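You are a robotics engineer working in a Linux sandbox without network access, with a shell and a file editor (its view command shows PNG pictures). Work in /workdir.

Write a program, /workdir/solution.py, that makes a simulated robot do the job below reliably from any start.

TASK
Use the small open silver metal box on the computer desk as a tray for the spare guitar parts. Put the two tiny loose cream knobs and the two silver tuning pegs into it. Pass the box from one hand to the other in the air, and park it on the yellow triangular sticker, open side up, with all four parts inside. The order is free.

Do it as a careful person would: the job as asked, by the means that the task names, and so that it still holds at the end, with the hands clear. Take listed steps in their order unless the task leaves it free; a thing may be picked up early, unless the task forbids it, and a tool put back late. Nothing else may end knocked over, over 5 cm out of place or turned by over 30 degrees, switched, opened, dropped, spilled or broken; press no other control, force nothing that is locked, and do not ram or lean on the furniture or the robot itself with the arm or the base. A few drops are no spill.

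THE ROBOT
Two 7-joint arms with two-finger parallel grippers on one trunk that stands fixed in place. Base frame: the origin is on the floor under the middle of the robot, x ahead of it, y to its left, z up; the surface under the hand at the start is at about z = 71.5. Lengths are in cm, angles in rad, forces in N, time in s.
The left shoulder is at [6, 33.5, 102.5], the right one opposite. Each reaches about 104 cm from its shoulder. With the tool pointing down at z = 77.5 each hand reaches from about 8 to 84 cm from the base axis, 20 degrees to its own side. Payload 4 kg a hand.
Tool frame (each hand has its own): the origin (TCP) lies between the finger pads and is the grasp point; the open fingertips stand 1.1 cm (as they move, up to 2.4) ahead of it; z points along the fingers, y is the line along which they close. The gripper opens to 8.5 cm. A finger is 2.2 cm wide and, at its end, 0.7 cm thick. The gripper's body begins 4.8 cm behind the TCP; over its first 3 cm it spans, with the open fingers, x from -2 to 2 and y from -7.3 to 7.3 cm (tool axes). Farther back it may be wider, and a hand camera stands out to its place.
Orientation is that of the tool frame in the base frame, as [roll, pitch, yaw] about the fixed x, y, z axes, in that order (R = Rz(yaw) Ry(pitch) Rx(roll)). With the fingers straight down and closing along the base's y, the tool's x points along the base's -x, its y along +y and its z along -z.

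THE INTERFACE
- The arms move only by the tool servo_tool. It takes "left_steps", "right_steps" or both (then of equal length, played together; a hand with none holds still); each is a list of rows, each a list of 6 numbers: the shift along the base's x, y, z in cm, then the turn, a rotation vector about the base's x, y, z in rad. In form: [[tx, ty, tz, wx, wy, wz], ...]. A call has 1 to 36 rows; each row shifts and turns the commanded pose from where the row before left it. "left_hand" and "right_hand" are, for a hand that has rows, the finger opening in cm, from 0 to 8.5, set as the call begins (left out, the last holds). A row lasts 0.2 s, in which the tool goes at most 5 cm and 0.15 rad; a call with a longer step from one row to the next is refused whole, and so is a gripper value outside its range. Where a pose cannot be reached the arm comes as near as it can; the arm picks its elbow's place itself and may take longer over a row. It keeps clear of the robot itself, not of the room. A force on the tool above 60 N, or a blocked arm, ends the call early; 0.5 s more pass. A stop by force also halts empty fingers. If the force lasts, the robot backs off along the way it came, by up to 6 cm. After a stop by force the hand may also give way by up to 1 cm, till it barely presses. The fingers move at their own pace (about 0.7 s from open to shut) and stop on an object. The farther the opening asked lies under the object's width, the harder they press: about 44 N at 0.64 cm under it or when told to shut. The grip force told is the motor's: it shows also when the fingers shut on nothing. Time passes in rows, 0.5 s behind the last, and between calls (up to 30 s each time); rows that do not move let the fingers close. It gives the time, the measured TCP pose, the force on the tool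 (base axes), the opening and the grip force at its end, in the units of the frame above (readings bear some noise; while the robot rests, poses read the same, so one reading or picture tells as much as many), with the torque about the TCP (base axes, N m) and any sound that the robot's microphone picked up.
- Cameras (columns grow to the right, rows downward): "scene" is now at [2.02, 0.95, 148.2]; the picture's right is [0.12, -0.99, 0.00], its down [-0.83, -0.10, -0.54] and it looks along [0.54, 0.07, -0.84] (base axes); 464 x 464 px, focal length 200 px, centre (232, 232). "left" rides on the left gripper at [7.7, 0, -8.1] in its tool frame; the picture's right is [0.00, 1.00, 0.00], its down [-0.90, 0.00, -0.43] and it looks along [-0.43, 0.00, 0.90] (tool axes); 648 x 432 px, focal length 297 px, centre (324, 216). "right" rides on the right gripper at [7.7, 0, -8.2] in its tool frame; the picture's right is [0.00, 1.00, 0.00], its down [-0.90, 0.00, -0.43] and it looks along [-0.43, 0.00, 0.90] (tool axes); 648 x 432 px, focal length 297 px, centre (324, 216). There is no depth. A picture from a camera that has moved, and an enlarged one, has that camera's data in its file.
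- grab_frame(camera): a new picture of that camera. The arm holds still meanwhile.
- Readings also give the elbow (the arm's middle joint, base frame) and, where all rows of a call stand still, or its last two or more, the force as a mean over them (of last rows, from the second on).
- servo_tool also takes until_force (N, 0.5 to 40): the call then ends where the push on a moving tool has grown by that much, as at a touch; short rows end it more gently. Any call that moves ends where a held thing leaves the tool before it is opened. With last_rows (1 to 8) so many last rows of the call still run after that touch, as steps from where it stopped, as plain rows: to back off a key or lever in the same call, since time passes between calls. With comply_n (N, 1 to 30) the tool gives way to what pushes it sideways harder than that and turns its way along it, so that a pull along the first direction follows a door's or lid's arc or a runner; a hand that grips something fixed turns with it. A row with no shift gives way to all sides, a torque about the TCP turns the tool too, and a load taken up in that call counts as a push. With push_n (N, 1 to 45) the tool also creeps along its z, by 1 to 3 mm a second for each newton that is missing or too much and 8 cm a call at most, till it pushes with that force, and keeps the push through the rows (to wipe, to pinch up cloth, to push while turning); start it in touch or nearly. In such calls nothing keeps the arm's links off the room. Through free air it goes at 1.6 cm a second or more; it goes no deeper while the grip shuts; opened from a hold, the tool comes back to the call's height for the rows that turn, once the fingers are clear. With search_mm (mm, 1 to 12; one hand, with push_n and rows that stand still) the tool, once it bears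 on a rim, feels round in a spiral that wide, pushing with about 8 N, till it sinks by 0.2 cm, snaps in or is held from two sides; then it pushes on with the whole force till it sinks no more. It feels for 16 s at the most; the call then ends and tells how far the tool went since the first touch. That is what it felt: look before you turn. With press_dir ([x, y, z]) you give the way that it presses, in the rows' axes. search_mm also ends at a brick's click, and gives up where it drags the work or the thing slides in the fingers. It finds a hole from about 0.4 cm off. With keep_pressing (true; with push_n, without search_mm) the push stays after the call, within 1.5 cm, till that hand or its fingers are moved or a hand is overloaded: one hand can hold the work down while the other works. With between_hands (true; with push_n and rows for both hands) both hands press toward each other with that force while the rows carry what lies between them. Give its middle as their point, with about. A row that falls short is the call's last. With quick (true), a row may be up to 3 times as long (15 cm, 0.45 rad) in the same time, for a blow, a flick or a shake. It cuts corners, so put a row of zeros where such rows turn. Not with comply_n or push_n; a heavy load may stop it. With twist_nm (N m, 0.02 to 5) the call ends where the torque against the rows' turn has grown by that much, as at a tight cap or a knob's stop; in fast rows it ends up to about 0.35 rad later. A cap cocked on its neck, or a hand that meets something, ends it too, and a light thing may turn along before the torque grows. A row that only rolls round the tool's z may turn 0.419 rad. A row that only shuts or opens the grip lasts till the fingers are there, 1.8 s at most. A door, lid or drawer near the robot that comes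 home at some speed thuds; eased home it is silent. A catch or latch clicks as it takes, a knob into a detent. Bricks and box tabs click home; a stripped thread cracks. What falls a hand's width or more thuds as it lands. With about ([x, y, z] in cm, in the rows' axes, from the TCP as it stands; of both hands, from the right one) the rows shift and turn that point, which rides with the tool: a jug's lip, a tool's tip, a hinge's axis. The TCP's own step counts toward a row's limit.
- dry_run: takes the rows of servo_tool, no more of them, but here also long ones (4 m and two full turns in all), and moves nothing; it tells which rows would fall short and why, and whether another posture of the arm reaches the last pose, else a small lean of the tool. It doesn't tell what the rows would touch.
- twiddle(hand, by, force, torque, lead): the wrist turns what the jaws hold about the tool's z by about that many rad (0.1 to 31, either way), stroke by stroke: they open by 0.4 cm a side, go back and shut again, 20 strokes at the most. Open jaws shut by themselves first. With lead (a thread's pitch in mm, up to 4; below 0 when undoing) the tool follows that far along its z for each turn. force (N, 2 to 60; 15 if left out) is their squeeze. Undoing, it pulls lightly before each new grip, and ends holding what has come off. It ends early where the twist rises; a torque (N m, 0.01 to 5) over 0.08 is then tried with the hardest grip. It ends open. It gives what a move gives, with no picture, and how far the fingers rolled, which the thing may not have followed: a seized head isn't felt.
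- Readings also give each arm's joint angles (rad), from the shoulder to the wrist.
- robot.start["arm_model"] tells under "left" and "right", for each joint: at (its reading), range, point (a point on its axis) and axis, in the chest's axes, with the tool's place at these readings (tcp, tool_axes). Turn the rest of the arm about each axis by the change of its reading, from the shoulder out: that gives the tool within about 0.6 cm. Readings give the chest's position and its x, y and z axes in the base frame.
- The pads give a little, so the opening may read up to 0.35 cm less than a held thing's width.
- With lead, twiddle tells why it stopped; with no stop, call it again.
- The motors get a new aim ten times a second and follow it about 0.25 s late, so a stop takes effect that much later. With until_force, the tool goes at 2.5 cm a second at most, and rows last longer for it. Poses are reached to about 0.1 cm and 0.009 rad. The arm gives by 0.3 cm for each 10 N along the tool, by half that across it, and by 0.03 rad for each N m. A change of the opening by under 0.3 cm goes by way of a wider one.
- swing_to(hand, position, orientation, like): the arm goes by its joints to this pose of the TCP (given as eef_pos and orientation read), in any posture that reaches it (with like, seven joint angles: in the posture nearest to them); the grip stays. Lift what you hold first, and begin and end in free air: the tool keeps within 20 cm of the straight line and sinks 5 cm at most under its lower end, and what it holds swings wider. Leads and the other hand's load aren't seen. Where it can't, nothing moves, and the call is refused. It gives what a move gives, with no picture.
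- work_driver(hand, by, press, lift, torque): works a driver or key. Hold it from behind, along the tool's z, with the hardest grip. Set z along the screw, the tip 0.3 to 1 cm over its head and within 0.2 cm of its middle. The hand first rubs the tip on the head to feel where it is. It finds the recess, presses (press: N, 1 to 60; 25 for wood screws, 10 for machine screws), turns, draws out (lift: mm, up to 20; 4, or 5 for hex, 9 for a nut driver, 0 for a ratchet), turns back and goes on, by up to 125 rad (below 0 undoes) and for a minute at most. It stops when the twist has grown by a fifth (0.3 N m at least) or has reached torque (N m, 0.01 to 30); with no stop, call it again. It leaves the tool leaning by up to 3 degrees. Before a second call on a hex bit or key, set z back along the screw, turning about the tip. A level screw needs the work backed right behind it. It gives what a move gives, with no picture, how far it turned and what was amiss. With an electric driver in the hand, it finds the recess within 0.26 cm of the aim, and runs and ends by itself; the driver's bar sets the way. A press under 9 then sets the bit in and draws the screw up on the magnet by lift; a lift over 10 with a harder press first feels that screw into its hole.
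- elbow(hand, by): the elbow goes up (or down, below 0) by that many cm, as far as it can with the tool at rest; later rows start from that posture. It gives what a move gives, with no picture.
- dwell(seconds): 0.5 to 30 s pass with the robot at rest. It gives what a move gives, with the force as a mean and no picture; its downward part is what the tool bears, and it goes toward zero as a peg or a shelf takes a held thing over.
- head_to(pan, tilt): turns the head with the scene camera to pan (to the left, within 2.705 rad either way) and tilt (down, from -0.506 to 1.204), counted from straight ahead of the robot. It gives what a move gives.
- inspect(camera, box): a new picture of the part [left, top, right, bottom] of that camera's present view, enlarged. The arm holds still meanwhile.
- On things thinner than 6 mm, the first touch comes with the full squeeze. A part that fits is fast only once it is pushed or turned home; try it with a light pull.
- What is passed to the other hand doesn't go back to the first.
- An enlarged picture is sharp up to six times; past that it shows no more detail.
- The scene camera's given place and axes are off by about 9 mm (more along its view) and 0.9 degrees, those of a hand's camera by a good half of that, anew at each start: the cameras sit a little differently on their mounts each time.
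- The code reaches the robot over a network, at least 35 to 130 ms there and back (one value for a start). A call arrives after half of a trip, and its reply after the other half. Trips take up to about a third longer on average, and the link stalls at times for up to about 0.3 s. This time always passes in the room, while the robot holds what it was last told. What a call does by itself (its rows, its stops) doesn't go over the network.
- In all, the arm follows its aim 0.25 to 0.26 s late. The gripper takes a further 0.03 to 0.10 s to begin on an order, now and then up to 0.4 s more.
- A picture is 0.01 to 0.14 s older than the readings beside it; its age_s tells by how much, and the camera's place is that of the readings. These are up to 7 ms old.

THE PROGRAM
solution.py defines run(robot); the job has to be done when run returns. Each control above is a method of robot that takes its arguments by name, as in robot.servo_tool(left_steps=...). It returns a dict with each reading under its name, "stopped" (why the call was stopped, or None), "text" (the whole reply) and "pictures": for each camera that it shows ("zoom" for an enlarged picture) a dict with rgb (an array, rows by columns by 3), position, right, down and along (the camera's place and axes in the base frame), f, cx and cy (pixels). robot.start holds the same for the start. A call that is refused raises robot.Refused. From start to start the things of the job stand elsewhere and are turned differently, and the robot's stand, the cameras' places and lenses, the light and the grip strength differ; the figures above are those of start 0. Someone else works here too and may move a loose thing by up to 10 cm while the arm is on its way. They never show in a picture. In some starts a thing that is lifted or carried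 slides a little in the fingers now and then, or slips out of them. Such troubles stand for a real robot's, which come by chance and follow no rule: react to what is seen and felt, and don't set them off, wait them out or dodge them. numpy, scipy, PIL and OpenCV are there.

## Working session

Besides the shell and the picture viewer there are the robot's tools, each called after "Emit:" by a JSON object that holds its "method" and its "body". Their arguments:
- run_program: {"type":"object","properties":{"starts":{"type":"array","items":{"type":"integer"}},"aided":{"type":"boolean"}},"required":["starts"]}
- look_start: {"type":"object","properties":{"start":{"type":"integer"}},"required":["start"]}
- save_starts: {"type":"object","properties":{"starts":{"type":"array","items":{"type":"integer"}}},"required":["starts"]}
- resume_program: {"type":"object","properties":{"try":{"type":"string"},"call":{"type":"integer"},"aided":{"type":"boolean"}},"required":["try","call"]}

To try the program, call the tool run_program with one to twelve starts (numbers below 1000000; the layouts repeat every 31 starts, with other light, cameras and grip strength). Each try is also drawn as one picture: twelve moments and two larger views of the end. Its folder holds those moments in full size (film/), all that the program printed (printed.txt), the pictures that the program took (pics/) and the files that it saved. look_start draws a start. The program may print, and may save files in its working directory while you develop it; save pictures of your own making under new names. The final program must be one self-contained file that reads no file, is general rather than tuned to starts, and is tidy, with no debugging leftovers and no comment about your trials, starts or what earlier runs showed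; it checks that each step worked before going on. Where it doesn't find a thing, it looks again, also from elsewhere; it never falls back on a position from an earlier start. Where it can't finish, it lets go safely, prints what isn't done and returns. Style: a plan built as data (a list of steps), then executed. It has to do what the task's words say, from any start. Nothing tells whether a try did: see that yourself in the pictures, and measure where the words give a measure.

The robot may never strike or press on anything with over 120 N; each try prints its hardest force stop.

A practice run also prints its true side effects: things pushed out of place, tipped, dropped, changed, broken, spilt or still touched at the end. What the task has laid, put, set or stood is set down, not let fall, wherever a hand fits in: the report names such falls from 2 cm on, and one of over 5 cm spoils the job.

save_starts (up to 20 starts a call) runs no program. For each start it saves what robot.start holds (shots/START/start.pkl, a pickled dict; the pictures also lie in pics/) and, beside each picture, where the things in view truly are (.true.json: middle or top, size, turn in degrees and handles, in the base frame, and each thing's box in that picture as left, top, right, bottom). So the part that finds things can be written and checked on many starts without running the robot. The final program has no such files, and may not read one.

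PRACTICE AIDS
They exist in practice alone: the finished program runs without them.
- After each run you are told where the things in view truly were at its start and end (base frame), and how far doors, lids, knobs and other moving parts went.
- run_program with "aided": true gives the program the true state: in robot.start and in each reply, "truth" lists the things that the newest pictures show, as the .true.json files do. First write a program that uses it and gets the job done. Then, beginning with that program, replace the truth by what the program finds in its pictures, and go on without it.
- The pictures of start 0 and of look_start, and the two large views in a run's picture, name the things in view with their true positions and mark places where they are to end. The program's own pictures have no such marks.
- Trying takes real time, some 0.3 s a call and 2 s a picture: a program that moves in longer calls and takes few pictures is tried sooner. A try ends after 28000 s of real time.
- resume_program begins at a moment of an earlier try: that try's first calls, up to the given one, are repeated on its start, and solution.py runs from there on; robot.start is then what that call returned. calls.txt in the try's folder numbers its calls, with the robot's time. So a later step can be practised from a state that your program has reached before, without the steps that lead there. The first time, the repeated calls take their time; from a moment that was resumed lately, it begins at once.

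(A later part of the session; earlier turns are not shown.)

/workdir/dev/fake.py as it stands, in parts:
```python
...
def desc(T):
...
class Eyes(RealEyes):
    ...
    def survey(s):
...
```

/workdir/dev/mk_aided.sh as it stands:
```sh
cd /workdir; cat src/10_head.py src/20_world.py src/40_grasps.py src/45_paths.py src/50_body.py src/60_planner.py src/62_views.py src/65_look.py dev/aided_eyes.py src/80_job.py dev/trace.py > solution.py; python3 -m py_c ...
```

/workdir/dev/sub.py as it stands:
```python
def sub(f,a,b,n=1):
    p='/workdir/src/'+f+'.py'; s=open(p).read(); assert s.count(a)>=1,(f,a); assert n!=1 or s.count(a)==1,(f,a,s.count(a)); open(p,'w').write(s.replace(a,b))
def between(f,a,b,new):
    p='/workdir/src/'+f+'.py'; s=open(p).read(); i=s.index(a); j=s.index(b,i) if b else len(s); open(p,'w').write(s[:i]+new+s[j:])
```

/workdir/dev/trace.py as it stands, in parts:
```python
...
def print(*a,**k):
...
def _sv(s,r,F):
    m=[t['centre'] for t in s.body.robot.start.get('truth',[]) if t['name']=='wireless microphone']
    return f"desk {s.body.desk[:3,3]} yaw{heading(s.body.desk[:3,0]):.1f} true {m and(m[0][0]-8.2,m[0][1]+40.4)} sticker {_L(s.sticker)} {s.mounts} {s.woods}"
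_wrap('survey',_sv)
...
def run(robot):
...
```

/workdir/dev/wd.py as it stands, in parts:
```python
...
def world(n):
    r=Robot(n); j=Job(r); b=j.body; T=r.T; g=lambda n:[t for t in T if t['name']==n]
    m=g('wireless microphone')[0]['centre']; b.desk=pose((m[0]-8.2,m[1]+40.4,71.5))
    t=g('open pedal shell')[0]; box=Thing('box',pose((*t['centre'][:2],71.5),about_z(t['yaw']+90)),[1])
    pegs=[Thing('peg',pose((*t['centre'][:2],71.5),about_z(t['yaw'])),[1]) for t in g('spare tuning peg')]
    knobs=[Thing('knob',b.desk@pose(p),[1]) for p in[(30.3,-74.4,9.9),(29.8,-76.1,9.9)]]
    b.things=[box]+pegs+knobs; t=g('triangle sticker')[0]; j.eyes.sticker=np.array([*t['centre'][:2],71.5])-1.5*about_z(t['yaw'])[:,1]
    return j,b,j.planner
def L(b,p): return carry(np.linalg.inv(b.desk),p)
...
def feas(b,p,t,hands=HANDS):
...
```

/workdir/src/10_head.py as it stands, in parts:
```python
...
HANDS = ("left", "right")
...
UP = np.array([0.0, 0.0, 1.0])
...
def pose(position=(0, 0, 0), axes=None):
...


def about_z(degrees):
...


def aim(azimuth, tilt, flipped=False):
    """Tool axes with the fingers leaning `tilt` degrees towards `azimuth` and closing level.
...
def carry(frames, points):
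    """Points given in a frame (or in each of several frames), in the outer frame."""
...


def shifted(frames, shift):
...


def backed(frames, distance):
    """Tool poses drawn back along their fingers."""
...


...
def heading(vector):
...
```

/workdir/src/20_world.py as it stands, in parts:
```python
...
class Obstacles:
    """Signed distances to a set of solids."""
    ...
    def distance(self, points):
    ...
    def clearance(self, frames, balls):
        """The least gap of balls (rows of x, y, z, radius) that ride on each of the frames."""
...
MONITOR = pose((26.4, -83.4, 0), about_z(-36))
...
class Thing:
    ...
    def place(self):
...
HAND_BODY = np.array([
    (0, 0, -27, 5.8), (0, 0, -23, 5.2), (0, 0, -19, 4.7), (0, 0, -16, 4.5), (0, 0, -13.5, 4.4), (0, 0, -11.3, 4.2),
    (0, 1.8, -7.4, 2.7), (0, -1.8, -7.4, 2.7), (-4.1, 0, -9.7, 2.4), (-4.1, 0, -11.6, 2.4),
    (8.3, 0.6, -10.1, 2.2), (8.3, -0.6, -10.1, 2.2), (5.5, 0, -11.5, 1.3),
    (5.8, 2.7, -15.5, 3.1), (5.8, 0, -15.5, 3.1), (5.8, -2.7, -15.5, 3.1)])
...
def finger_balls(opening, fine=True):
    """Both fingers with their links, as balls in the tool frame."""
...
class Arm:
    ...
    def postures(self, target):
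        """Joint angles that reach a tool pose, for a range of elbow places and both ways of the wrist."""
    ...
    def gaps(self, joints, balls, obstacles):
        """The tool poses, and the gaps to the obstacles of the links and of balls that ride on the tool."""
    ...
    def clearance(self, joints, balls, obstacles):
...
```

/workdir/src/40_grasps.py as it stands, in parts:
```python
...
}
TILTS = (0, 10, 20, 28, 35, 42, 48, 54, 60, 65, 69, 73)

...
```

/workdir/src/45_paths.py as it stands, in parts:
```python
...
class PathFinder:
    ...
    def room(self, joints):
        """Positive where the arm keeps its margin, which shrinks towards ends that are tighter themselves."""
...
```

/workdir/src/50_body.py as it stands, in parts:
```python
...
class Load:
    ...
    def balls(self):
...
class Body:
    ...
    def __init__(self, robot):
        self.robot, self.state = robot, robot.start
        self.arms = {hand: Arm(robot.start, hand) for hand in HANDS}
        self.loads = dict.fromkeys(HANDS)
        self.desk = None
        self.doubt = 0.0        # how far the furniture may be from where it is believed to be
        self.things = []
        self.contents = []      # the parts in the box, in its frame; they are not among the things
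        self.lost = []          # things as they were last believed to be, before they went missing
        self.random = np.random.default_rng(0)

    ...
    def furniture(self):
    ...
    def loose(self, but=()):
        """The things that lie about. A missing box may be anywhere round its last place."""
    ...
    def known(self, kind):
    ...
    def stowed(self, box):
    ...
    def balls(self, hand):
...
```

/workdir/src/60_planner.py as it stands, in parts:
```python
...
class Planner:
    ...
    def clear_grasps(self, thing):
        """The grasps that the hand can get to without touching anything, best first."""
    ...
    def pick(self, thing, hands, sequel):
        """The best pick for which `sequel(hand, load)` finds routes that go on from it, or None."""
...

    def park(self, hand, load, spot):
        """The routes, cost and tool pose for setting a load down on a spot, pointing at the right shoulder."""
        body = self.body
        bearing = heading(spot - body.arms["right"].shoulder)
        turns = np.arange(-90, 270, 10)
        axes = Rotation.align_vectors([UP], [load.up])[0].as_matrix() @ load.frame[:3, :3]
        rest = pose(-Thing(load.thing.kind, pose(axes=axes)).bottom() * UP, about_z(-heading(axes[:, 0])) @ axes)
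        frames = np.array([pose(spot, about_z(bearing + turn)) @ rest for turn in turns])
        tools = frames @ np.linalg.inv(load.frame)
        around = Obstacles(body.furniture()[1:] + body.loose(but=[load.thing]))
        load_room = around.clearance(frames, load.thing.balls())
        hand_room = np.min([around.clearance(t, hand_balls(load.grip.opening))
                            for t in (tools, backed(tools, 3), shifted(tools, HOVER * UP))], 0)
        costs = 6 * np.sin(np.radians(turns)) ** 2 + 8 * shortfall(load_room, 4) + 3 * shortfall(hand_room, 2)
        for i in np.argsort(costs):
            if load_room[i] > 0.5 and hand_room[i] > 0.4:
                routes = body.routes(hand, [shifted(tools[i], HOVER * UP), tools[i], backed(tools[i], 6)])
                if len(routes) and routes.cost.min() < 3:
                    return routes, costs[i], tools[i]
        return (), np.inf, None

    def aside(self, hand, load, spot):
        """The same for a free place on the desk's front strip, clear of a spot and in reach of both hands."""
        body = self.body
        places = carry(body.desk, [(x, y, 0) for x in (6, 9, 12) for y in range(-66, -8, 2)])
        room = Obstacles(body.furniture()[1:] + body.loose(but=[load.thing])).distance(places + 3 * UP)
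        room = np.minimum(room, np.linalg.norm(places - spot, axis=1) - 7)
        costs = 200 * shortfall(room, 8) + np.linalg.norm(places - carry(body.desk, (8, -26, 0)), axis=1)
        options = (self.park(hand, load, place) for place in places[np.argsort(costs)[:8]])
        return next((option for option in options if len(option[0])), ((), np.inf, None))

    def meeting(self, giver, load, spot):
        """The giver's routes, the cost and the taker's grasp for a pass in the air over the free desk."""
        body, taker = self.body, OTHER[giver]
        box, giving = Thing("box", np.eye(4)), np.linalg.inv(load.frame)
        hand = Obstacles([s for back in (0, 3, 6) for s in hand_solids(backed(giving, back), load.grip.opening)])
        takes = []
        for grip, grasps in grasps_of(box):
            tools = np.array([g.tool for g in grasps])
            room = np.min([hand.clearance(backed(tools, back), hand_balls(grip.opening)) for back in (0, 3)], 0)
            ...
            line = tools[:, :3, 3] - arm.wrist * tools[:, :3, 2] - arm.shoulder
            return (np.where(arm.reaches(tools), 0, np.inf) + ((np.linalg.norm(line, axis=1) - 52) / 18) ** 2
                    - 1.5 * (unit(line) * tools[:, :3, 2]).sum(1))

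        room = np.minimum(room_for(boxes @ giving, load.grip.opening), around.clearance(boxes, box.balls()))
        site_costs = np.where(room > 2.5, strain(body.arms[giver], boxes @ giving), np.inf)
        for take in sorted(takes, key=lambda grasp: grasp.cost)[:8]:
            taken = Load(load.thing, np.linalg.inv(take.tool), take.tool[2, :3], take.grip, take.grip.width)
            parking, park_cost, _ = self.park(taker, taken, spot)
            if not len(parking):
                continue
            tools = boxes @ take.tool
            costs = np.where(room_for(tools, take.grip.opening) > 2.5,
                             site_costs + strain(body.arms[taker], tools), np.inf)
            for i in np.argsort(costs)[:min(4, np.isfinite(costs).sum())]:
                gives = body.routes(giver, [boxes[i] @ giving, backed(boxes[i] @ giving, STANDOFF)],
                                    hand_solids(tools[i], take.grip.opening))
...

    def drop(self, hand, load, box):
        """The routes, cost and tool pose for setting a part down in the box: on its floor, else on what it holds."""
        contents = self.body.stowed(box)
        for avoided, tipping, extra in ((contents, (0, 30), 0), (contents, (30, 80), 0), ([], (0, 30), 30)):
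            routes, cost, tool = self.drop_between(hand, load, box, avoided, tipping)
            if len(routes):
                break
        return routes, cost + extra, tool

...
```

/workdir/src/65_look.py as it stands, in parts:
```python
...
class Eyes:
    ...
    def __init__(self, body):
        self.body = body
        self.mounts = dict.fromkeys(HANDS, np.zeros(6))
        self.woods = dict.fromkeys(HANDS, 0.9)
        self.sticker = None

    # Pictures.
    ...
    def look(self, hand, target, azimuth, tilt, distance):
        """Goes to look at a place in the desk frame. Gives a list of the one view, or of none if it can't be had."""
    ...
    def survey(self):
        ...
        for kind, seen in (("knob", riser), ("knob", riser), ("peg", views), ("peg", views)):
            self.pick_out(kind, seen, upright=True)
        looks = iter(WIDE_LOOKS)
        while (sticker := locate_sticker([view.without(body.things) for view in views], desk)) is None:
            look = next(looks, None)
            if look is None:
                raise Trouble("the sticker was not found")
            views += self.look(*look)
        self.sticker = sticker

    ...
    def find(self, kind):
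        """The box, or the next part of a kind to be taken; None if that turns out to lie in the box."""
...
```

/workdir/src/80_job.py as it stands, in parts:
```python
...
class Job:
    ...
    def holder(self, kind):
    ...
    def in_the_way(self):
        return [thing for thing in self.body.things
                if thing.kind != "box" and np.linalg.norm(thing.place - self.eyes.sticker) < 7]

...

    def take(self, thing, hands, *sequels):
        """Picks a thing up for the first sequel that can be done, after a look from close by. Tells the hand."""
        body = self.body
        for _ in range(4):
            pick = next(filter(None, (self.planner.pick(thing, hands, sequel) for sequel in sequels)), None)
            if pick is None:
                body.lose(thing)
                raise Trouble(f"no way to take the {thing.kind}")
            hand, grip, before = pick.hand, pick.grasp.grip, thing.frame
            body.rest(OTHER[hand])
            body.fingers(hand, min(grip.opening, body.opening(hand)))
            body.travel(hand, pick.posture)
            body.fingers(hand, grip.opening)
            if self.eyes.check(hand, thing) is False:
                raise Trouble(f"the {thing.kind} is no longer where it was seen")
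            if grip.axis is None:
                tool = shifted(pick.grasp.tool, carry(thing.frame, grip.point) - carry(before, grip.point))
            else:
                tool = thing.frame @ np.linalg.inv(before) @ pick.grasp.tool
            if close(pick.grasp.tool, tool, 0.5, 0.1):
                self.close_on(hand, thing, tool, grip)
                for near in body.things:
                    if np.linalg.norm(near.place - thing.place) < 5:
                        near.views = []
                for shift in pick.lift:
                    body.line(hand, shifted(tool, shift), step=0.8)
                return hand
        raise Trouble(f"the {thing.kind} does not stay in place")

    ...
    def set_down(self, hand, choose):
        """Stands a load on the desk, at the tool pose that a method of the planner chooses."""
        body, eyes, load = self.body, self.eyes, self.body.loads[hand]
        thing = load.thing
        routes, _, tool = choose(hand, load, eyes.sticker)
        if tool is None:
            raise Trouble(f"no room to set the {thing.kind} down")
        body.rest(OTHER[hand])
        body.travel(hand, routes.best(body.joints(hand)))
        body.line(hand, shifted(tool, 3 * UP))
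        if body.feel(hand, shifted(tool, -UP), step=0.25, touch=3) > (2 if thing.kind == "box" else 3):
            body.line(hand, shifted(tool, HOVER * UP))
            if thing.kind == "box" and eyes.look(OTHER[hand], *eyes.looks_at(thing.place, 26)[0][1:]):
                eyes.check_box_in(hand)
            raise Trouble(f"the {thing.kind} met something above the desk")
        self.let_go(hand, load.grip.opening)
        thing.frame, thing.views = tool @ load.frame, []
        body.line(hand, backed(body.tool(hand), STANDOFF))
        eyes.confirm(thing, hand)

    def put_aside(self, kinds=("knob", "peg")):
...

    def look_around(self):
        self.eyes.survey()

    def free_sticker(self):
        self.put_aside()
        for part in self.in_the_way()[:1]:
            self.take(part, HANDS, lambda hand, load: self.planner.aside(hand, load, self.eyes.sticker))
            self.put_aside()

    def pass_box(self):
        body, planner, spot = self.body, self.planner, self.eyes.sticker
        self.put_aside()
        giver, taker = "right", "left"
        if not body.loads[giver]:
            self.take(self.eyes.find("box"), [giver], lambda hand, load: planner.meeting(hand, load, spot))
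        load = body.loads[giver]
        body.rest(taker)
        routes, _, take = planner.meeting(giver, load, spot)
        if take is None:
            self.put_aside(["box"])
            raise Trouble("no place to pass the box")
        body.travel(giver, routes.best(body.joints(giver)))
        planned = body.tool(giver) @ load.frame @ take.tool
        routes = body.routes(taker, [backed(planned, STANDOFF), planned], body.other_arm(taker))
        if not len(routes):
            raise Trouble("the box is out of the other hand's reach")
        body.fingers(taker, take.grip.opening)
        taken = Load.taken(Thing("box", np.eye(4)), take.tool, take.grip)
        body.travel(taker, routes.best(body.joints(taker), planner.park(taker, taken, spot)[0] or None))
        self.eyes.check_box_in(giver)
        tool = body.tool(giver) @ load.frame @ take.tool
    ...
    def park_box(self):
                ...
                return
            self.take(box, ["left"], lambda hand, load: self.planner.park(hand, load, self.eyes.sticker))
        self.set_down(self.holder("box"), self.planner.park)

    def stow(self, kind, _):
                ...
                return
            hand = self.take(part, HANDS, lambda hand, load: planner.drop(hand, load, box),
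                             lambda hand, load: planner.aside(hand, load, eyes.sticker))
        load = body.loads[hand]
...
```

```bash
cd /workdir/dev; export OMP_NUM_THREADS=1; cat > t30.py <<'E'
exec(open('wd.py').read())
j,b,p=world(int(sys.argv[1])); t=b.things[3]; b.things=[t]
F=b.furniture(); O=Obstacles(F)
body=np.array([x for x in HAND_BODY if x[0]!=-4.1]+[(-5.6,y,z,0) for y in(-1.8,0,1.8) for z in(-8.2,-10.4,-12.6)])
fb=finger_balls(2.0); balls=np.vstack([body,fb])
for x,y in((1.5,8.2),(2.5,8.2),(3.9,8.2),(5,8.2),(6,8.2),(1.8,15),(1.8,18)):
    t.frame=b.desk@MONITOR@pose((x,y,9.9)); C=[];TT=[]
    for az,tilt,fl,h,a in itertools.product(range(-75,20,5),range(56,88,2),(0,1),(.25,.45,.65,.85,1.05),(.15,.4)):
        ax=aim(az,tilt,fl); r=np.radians(tilt); ah=about_z(az)[:,0]
        tip=t.place+h*UP+a*ah+1.1*(np.cos(r)*ah+np.sin(r)*UP); C.append((az,tilt,fl,h,a)); TT.append(pose(tip-2.4*ax[:,2],ax))
    TT=np.array(TT); room=O.clearance(TT,balls); k=np.argsort(-room)[:300]; room2=np.minimum(room[k],np.min([O.clearance(backed(TT[k],s),balls) for s in(2,4,6)],0)); n=0
    print('knob',x,y)
    for i in np.argsort(-room2):
        T=TT[k[i]]; q=b.arms['right'].postures(T)
        if not len(q): continue
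        lk=b.arms['right'].gaps(q,balls,O)[1].min(1).max()
        P=carry(T,balls[:,:3]); D=np.array([Obstacles([s]).distance(P)-balls[:,3] for s in F])
        print('  ',C[k[i]],f'{room2[i]:.2f} links {lk:.1f}',[f's{s}{balls[D[s].argmin()]}{D[s].min():.2f}' for s in np.argsort(D.min(1))[:3]]); n+=1
        if n>1: break
E
python3 t30.py 4
```

```text
knob 1.5 8.2
   (-15, 74, 1, 0.45, 0.15) 0.45 links 1.5 ['s3[-5.6 -1.8 -8.2  0. ]0.45', 's4[-1.1  1.   2.4  0. ]0.46', 's8[ 1.3  1.8 -2.1  0.8]0.49']
   (-15, 76, 1, 0.85, 0.15) 0.39 links 2.1 ['s8[ 0.9  3.5 -2.5  0.8]0.39', 's3[-5.6 -1.8 -8.2  0. ]0.45', 's4[-1.1  1.   2.4  0. ]0.86']
knob 2.5 8.2
   (-15, 74, 1, 0.25, 0.15) 0.24 links 1.2 ['s8[ 1.3  1.8 -2.1  0.8]0.24', 's3[-5.6 -1.8 -8.2  0. ]0.25', 's4[-1.1  1.   2.4  0. ]0.26']
   (-15, 74, 1, 0.25, 0.4) 0.17 links 1.1 ['s9[ 1.1 -1.6  2.4  0. ]0.17', 's8[ 0.9  4.  -3.8  0.8]0.20', 's3[-5.6 -1.8 -8.2  0. ]0.25']
knob 3.9 8.2
   (-15, 76, 1, 0.45, 0.15) -0.14 links 1.6 ['s8[ 0.9  4.6 -5.   0.8]-0.14', 's9[ 1.1 -2.3  1.7  0. ]-0.06', 's3[-5.6 -1.8 -8.2  0. ]0.05']
   (-15, 78, 1, 0.65, 0.15) -0.15 links 2.0 ['s3[-5.6 -1.8 -8.2  0. ]-0.15', 's8[ 0.9  4.6 -5.   0.8]-0.05', 's9[ 1.1 -2.3  1.7  0. ]0.02']
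knob 5 8.2
   (-15, 76, 1, 0.25, 0.15) -0.34 links 0.8 ['s9[ 1.1 -2.3  1.7  0. ]-0.34', 's8[ 0.9  5.2 -6.2  0.8]-0.31', 's15[  0.    0.  -27.    5.8]-0.23']
   (-15, 80, 1, 0.85, 0.15) -0.34 links 1.2 ['s3[-5.6 -1.8 -8.2  0. ]-0.34', 's9[ 1.1 -2.3  1.7  0. ]-0.28', 's8[ 0.9  5.2 -6.2  0.8]-0.23']
knob 6 8.2
   (-20, 78, 1, 0.45, 0.15) -0.38 links 0.8 ['s9[ 1.1 -2.3  1.7  0. ]-0.38', 's8[ 1.3  1.5 -5.1  0.8]-0.36', 's3[-5.6 -1.8 -8.2  0. ]-0.35']
   (-20, 76, 1, 0.25, 0.15) -0.41 links -0.1 ['s9[ 1.1 -2.3  1.7  0. ]-0.41', 's8[ 1.3  1.5 -5.1  0.8]-0.40', 's3[-5.6 -1.8 -8.2  0. ]-0.15']
knob 1.8 15
   (-10, 78, 1, 0.85, 0.15) -0.05 links -0.2 ['s9[1.1 1.6 2.4 0. ]-0.05', 's3[-5.6 -1.8 -8.2  0. ]0.05', 's8[ 1.3  1.8 -2.1  0.8]0.14']
   (-10, 78, 1, 1.05, 0.15) -0.05 links -0.3 ['s9[1.1 1.6 2.4 0. ]-0.05', 's8[ 0.9  3.5 -2.5  0.8]-0.02', 's17[  0.    0.  -27.    5.8]0.18']
knob 1.8 18
   (-35, 64, 1, 0.65, 0.15) 0.05 links -0.2 ['s9[1.1 1.6 2.4 0. ]0.08', 's8[ 1.3  1.8 -2.1  0.8]0.08', 's18[  0.    0.  -27.    5.8]0.08']
   (-35, 64, 1, 0.45, 0.15) -0.00 links -0.2 ['s18[  0.    0.  -27.    5.8]0.06', 's9[1.1 1.6 2.4 0. ]0.08', 's8[ 1.3  1.8 -2.1  0.8]0.11']
```

```bash
cd /workdir/dev; export OMP_NUM_THREADS=1; sed -i 's/TILTS = (0, 10, 20, 28, 35, 42, 48, 54, 60, 65, 69, 73)/TILTS = (0, 10, 20, 28, 35, 42, 48, 54, 60, 66)/' ../src/40_grasps.py; cat > t31.py <<'E'
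exec(open('wd.py').read())
rng=np.random.default_rng(int(sys.argv[1]))
t0=time.time(); bad=0; N=0
while time.time()-t0<270:
    n=int(rng.integers(31)); j,b,p=world(n); box=b.things[0]; s=j.eyes.sticker
    box.frame=pose(s,about_z(heading(s-b.arms['right'].shoulder)))
    t=b.things[1+int(rng.integers(2))]; f=t.frame
    for _ in range(50):
        t.frame=shifted(f,rng.uniform(5,10)*about_z(rng.uniform(0,360))[:,0]); l=L(b,t.place)
        if l[0]>1.5 and l[1]<-2 and Obstacles(b.furniture()[1:]+b.loose(but=[t])).clearance(t.frame[None],t.balls())[0]>.3: break
    N+=1
    if not feas(b,p,t): bad+=1; print('peg',n,l,round(heading(t.frame[:3,0])),'sticker',L(b,s),len(p.clear_grasps(t)),flush=True)
print(bad,N); t0=time.time(); bad=0; N=0
while time.time()-t0<270:
    n=int(rng.integers(31)); j,b,p=world(n); t=b.things[0]; f=t.frame
    for _ in range(50):
        t.frame=shifted(f,rng.uniform(5,10)*about_z(rng.uniform(0,360))[:,0]); l=L(b,t.place)
        if l[0]>2.5 and l[1]<-3 and Obstacles(b.furniture()[1:]+b.loose(but=[t])).clearance(t.frame[None],t.balls())[0]>.3: break
    N+=1
    if not feas(b,p,t,['right']): bad+=1; print('box',n,b.desk[:2,3],l,round(heading(t.frame[:3,0])),'left:',bool(feas(b,p,t,['left'])),len(p.clear_grasps(t)),flush=True)
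print(bad,N)
E
(timeout 570 python3 t31.py 1 > /tmp/a.txt 2>&1 &  timeout 570 python3 t31.py 2 > /tmp/b.txt 2>&1; wait); cat /tmp/a.txt /tmp/b.txt | head -70
```

```text
peg 19 [ 19.5 -59.9   0. ] 135 sticker [ 5.7 -8.2  0. ] 1
peg 7 [  9.8 -43.9   0. ] 153 sticker [13.6 -6.8  0. ] 5
2 490
box 8 [35. 45.] [  9.5 -48.6   0. ] 98 left: True 4
box 24 [40. 40.] [ 11.9 -42.3   0. ] 71 left: True 11
box 16 [50. 50.] [ 10.5 -44.2   0. ] -85 left: True 8
box 1 [40. 40.] [ 12.  -43.6   0. ] 76 left: True 5
box 1 [40. 40.] [  9.7 -43.6   0. ] 76 left: True 11
box 4 [60. 40.] [ 11.6 -43.8   0. ] 91 left: True 12
box 16 [50. 50.] [ 10.3 -29.    0. ] -85 left: True 152
box 1 [40. 40.] [ 10.6 -45.5   0. ] 76 left: True 5
box 14 [40. 40.] [  8.8 -48.3   0. ] 88 left: True 3
box 8 [35. 45.] [  7.2 -48.4   0. ] 98 left: True 3
box 4 [60. 40.] [ 11.8 -41.    0. ] 91 left: True 32
box 16 [50. 50.] [ 11.5 -42.2   0. ] -85 left: True 26
box 24 [40. 40.] [ 11.3 -41.4   0. ] 71 left: True 19
box 16 [50. 50.] [ 12.8 -42.4   0. ] -85 left: True 3
box 4 [60. 40.] [ 11.6 -44.2   0. ] 91 left: True 10
box 5 [40. 40.] [  9.4 -43.4   0. ] 92 left: True 15
box 29 [40. 40.] [ 11.1 -52.4   0. ] -79 left: True 3
box 4 [60. 40.] [ 12.  -45.3   0. ] 91 left: True 3
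box 29 [40. 40.] [ 10.4 -46.8   0. ] -79 left: True 3
box 16 [50. 50.] [ 13.7 -43.5   0. ] -85 left: False 1
box 5 [40. 40.] [ 10.5 -43.    0. ] 92 left: True 14
box 8 [35. 45.] [  8.6 -47.8   0. ] 98 left: True 4
box 4 [60. 40.] [ 13.  -42.4   0. ] 91 left: True 2
box 16 [50. 50.] [  9.5 -44.2   0. ] -85 left: True 8
box 14 [40. 40.] [  9.  -48.5   0. ] 88 left: True 2
box 16 [50. 50.] [  8.5 -43.9   0. ] -85 left: True 8
box 8 [35. 45.] [ 10.3 -45.3   0. ] 98 left: True 2
box 4 [60. 40.] [ 13. -39.   0.] 91 left: True 13
box 16 [50. 50.] [ 11.1 -30.9   0. ] -85 left: True 139
box 29 [40. 40.] [  8.8 -50.5   0. ] -79 left: True 2
box 29 [40. 40.] [ 11.5 -50.8   0. ] -79 left: True 2
box 16 [50. 50.] [ 12.4 -29.5   0. ] -85 left: True 41
32 608
peg 14 [ 14.4 -14.6   0. ] -111 sticker [13.6 -6.8  0. ] 0
1 505
box 27 [35. 45.] [ 11.7 -40.7   0. ] 74 left: True 20
box 14 [40. 40.] [ 11.1 -49.    0. ] 88 left: True 1
box 8 [35. 45.] [  9.9 -47.3   0. ] 98 left: True 2
box 4 [60. 40.] [ 12.3 -43.1   0. ] 91 left: True 1
box 1 [40. 40.] [ 11.3 -41.8   0. ] 76 left: True 15
box 27 [35. 45.] [ 11.4 -40.2   0. ] 74 left: True 29
box 4 [60. 40.] [ 10.5 -41.    0. ] 91 left: True 33
box 16 [50. 50.] [ 13.3 -28.3   0. ] -85 left: True 38
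box 29 [40. 40.] [ 10.8 -46.8   0. ] -79 left: True 2
box 14 [40. 40.] [  9.  -50.6   0. ] 88 left: True 3
box 16 [50. 50.] [ 12.4 -44.    0. ] -85 left: True 3
box 29 [40. 40.] [ 10.7 -46.3   0. ] -79 left: True 2
box 27 [35. 45.] [ 12.  -40.3   0. ] 74 left: True 20
box 8 [35. 45.] [  9.1 -47.    0. ] 98 left: True 4
box 29 [40. 40.] [  8.6 -47.8   0. ] -79 left: True 4
box 14 [40. 40.] [  8.7 -49.2   0. ] 88 left: True 3
box 4 [60. 40.] [  9.6 -43.8   0. ] 91 left: True 10
box 14 [40. 40.] [ 10.  -47.6   0. ] 88 left: True 2
box 5 [40. 40.] [ 10.9 -45.    0. ] 92 left: True 5
box 29 [40. 40.] [  9.8 -53.4   0. ] -79 left: True 2
box 29 [40. 40.] [ 10.3 -44.1   0. ] -79 left: True 8
box 27 [35. 45.] [ 11.4 -39.8   0. ] 74 left: True 31
box 8 [35. 45.] [  8.9 -49.7   0. ] 98 left: True 3
box 8 [35. 45.] [  9.7 -47.8   0. ] 98 left: True 3
box 14 [40. 40.] [  9.2 -47.6   0. ] 88 left: True 2
box 16 [50. 50.] [ 10.  -44.1   0. ] -85 left: True 10
box 16 [50. 50.] [  9.1 -44.5   0. ] -85 left: True 5
box 1 [40. 40.] [ 11.7 -43.2   0. ] 76 left: True 10
28 609
```

```bash
cd /workdir/dev; export OMP_NUM_THREADS=1; python3 - <<'E'
exec(open('/workdir/dev/sub.py').read())
sub('80_job','''    def take(self, thing, hands, *sequels):
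        """Picks a thing up for the first sequel that can be done, after a look from close by. Tells the hand."""''','''    def take(self, thing, *options):
        """Picks a thing up for the first option (hands, sequel) that can be done, after a close look. Tells the hand."""''')
sub('80_job','(self.planner.pick(thing, hands, sequel) for sequel in sequels)','(self.planner.pick(thing, *option) for option in options)')
between('80_job','    def look_around(self):','        load = body.loads[giver]','''    def look_around(self):
        self.eyes.survey()
        self.planner.sticker = self.eyes.sticker

    def free_sticker(self):
        self.put_aside()
        for part in self.in_the_way()[:1]:
            self.take(part, (HANDS, self.planner.aside))
            self.put_aside()

    def pass_box(self):
        """Where the giver cannot take the box as it stands, it is first set down in a better place."""
        body, planner = self.body, self.planner
        giver, taker = "right", "left"
        self.put_aside()
        if not self.holder("box"):
            self.take(self.eyes.find("box"), ([giver], planner.meeting), (HANDS, planner.aside))
        if self.holder("box") != giver:
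            return self.put_aside(["box"])
''')
sub('80_job','planner.meeting(giver, load, spot)','planner.meeting(giver, load)')
sub('80_job','planner.park(taker, taken, spot)','planner.park(taker, taken)')
sub('80_job','self.take(box, ["left"], lambda hand, load: self.planner.park(hand, load, self.eyes.sticker))','self.take(box, (["left"], self.planner.park))')
sub('80_job','''            hand = self.take(part, HANDS, lambda hand, load: planner.drop(hand, load, box),
                             lambda hand, load: planner.aside(hand, load, eyes.sticker))''','''            hand = self.take(part, (HANDS, planner.drop), (HANDS, planner.aside))''')
sub('80_job','planner.drop(hand, load, box)','planner.drop(hand, load)')
sub('80_job','choose(hand, load, eyes.sticker)','choose(hand, load)')
sub('80_job','''        self.eyes.survey()
        self.planner.sticker = self.eyes.sticker
''','''        self.eyes.survey()
''')
sub('80_job','self.eyes.sticker','self.body.sticker',0)
sub('65_look','        self.sticker = None\n','')
sub('65_look','self.sticker = sticker','body.sticker = sticker')
sub('50_body','        self.desk = None\n','        self.desk = self.sticker = None\n')
sub('60_planner','''    def park(self, hand, load, spot):
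        """The routes, cost and tool pose for setting a load down on a spot, pointing at the right shoulder."""''','''    def park(self, hand, load):
        return self.stand(hand, load, self.body.sticker)

    def stand(self, hand, load, spot):
        """The routes, cost and tool pose for setting a load down on a spot, pointing at the right shoulder."""''')
sub('60_planner','''    def aside(self, hand, load, spot):
        """The same for a free place on the desk's front strip, clear of a spot and in reach of both hands."""''','''    def aside(self, hand, load):
        """The same for a free place on the desk's front strip, clear of the sticker and in reach of both hands."""''')
sub('60_planner','places - spot, axis=1','places - body.sticker, axis=1')
sub('60_planner','options = (self.park(hand, load, place)','options = (self.stand(hand, load, place)')
sub('60_planner','def meeting(self, giver, load, spot):','def meeting(self, giver, load):')
sub('60_planner','self.park(taker, taken, spot)','self.park(taker, taken)')
sub('60_planner','def drop(self, hand, load, box):','def drop(self, hand, load):')
sub('60_planner','        contents = self.body.stowed(box)\n','        box, = self.body.known("box")\n        contents = self.body.stowed(box)\n')
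E
sed -i 's/s\.sticker=/b.sticker=/' fake.py; sed -i 's/j\.eyes\.sticker/b.sticker/' wd.py t31.py; sed -i 's/_L(s.sticker)/_L(s.body.sticker)/' trace.py
cat > t32.py <<'E'
exec(open('wd.py').read())
import cProfile,pstats
j,b,p=world(int(sys.argv[1]))
cProfile.run("r=p.pick(b.things[0],['right'],p.meeting)",'/tmp/prof'); print(desc(r.grasp.tool),r.grasp.grip,r.grasp.cost)
pstats.Stats('/tmp/prof').sort_stats('cumtime').print_stats(14)
E
python3 t32.py 3 | cut -c1-150 | grep -v "^$"
```

```text
az  -5 t20  Grip(point=(4.2, 0, 2.4), axis=(0, 1, 0), width=6.6, opening=8.5, depth=1.3, cost=0.42000000000000004, offsets=(0.0,)) 0.6708874307163569
Mon Dec 21 23:13:43 2026    /tmp/prof
         8165433 function calls (8164690 primitive calls) in 41.238 seconds
   Ordered by: cumulative time
   List reduced from 218 to 14 due to restriction <14>
   ncalls  tottime  percall  cumtime  percall filename:lineno(function)
        1    0.000    0.000   41.273   41.273 {built-in method builtins.exec}
        1    0.000    0.000   41.273   41.273 <string>:1(<module>)
        1    0.020    0.020   41.273   41.273 /workdir/src/60_planner.py:76(pick)
       73    0.160    0.002   37.420    0.513 /workdir/src/60_planner.py:135(meeting)
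      612    0.078    0.000   13.027    0.021 /workdir/src/50_body.py:131(routes)
     1036    0.340    0.000   12.505    0.012 /workdir/src/40_grasps.py:49(grasps_of)
     4111    0.142    0.000   12.445    0.003 /workdir/src/20_world.py:55(clearance)
    38480    1.971    0.000   12.083    0.000 /workdir/src/40_grasps.py:38(tool_for)
     5093   10.136    0.002   11.929    0.002 /workdir/src/20_world.py:43(distance)
     1370    2.422    0.002   11.276    0.008 /workdir/src/20_world.py:240(follow)
       77    0.003    0.000    8.636    0.112 /workdir/src/60_planner.py:101(park)
       77    0.073    0.001    8.634    0.112 /workdir/src/60_planner.py:104(stand)
    38480    1.480    0.000    6.812    0.000 /workdir/src/10_head.py:41(aim)
```

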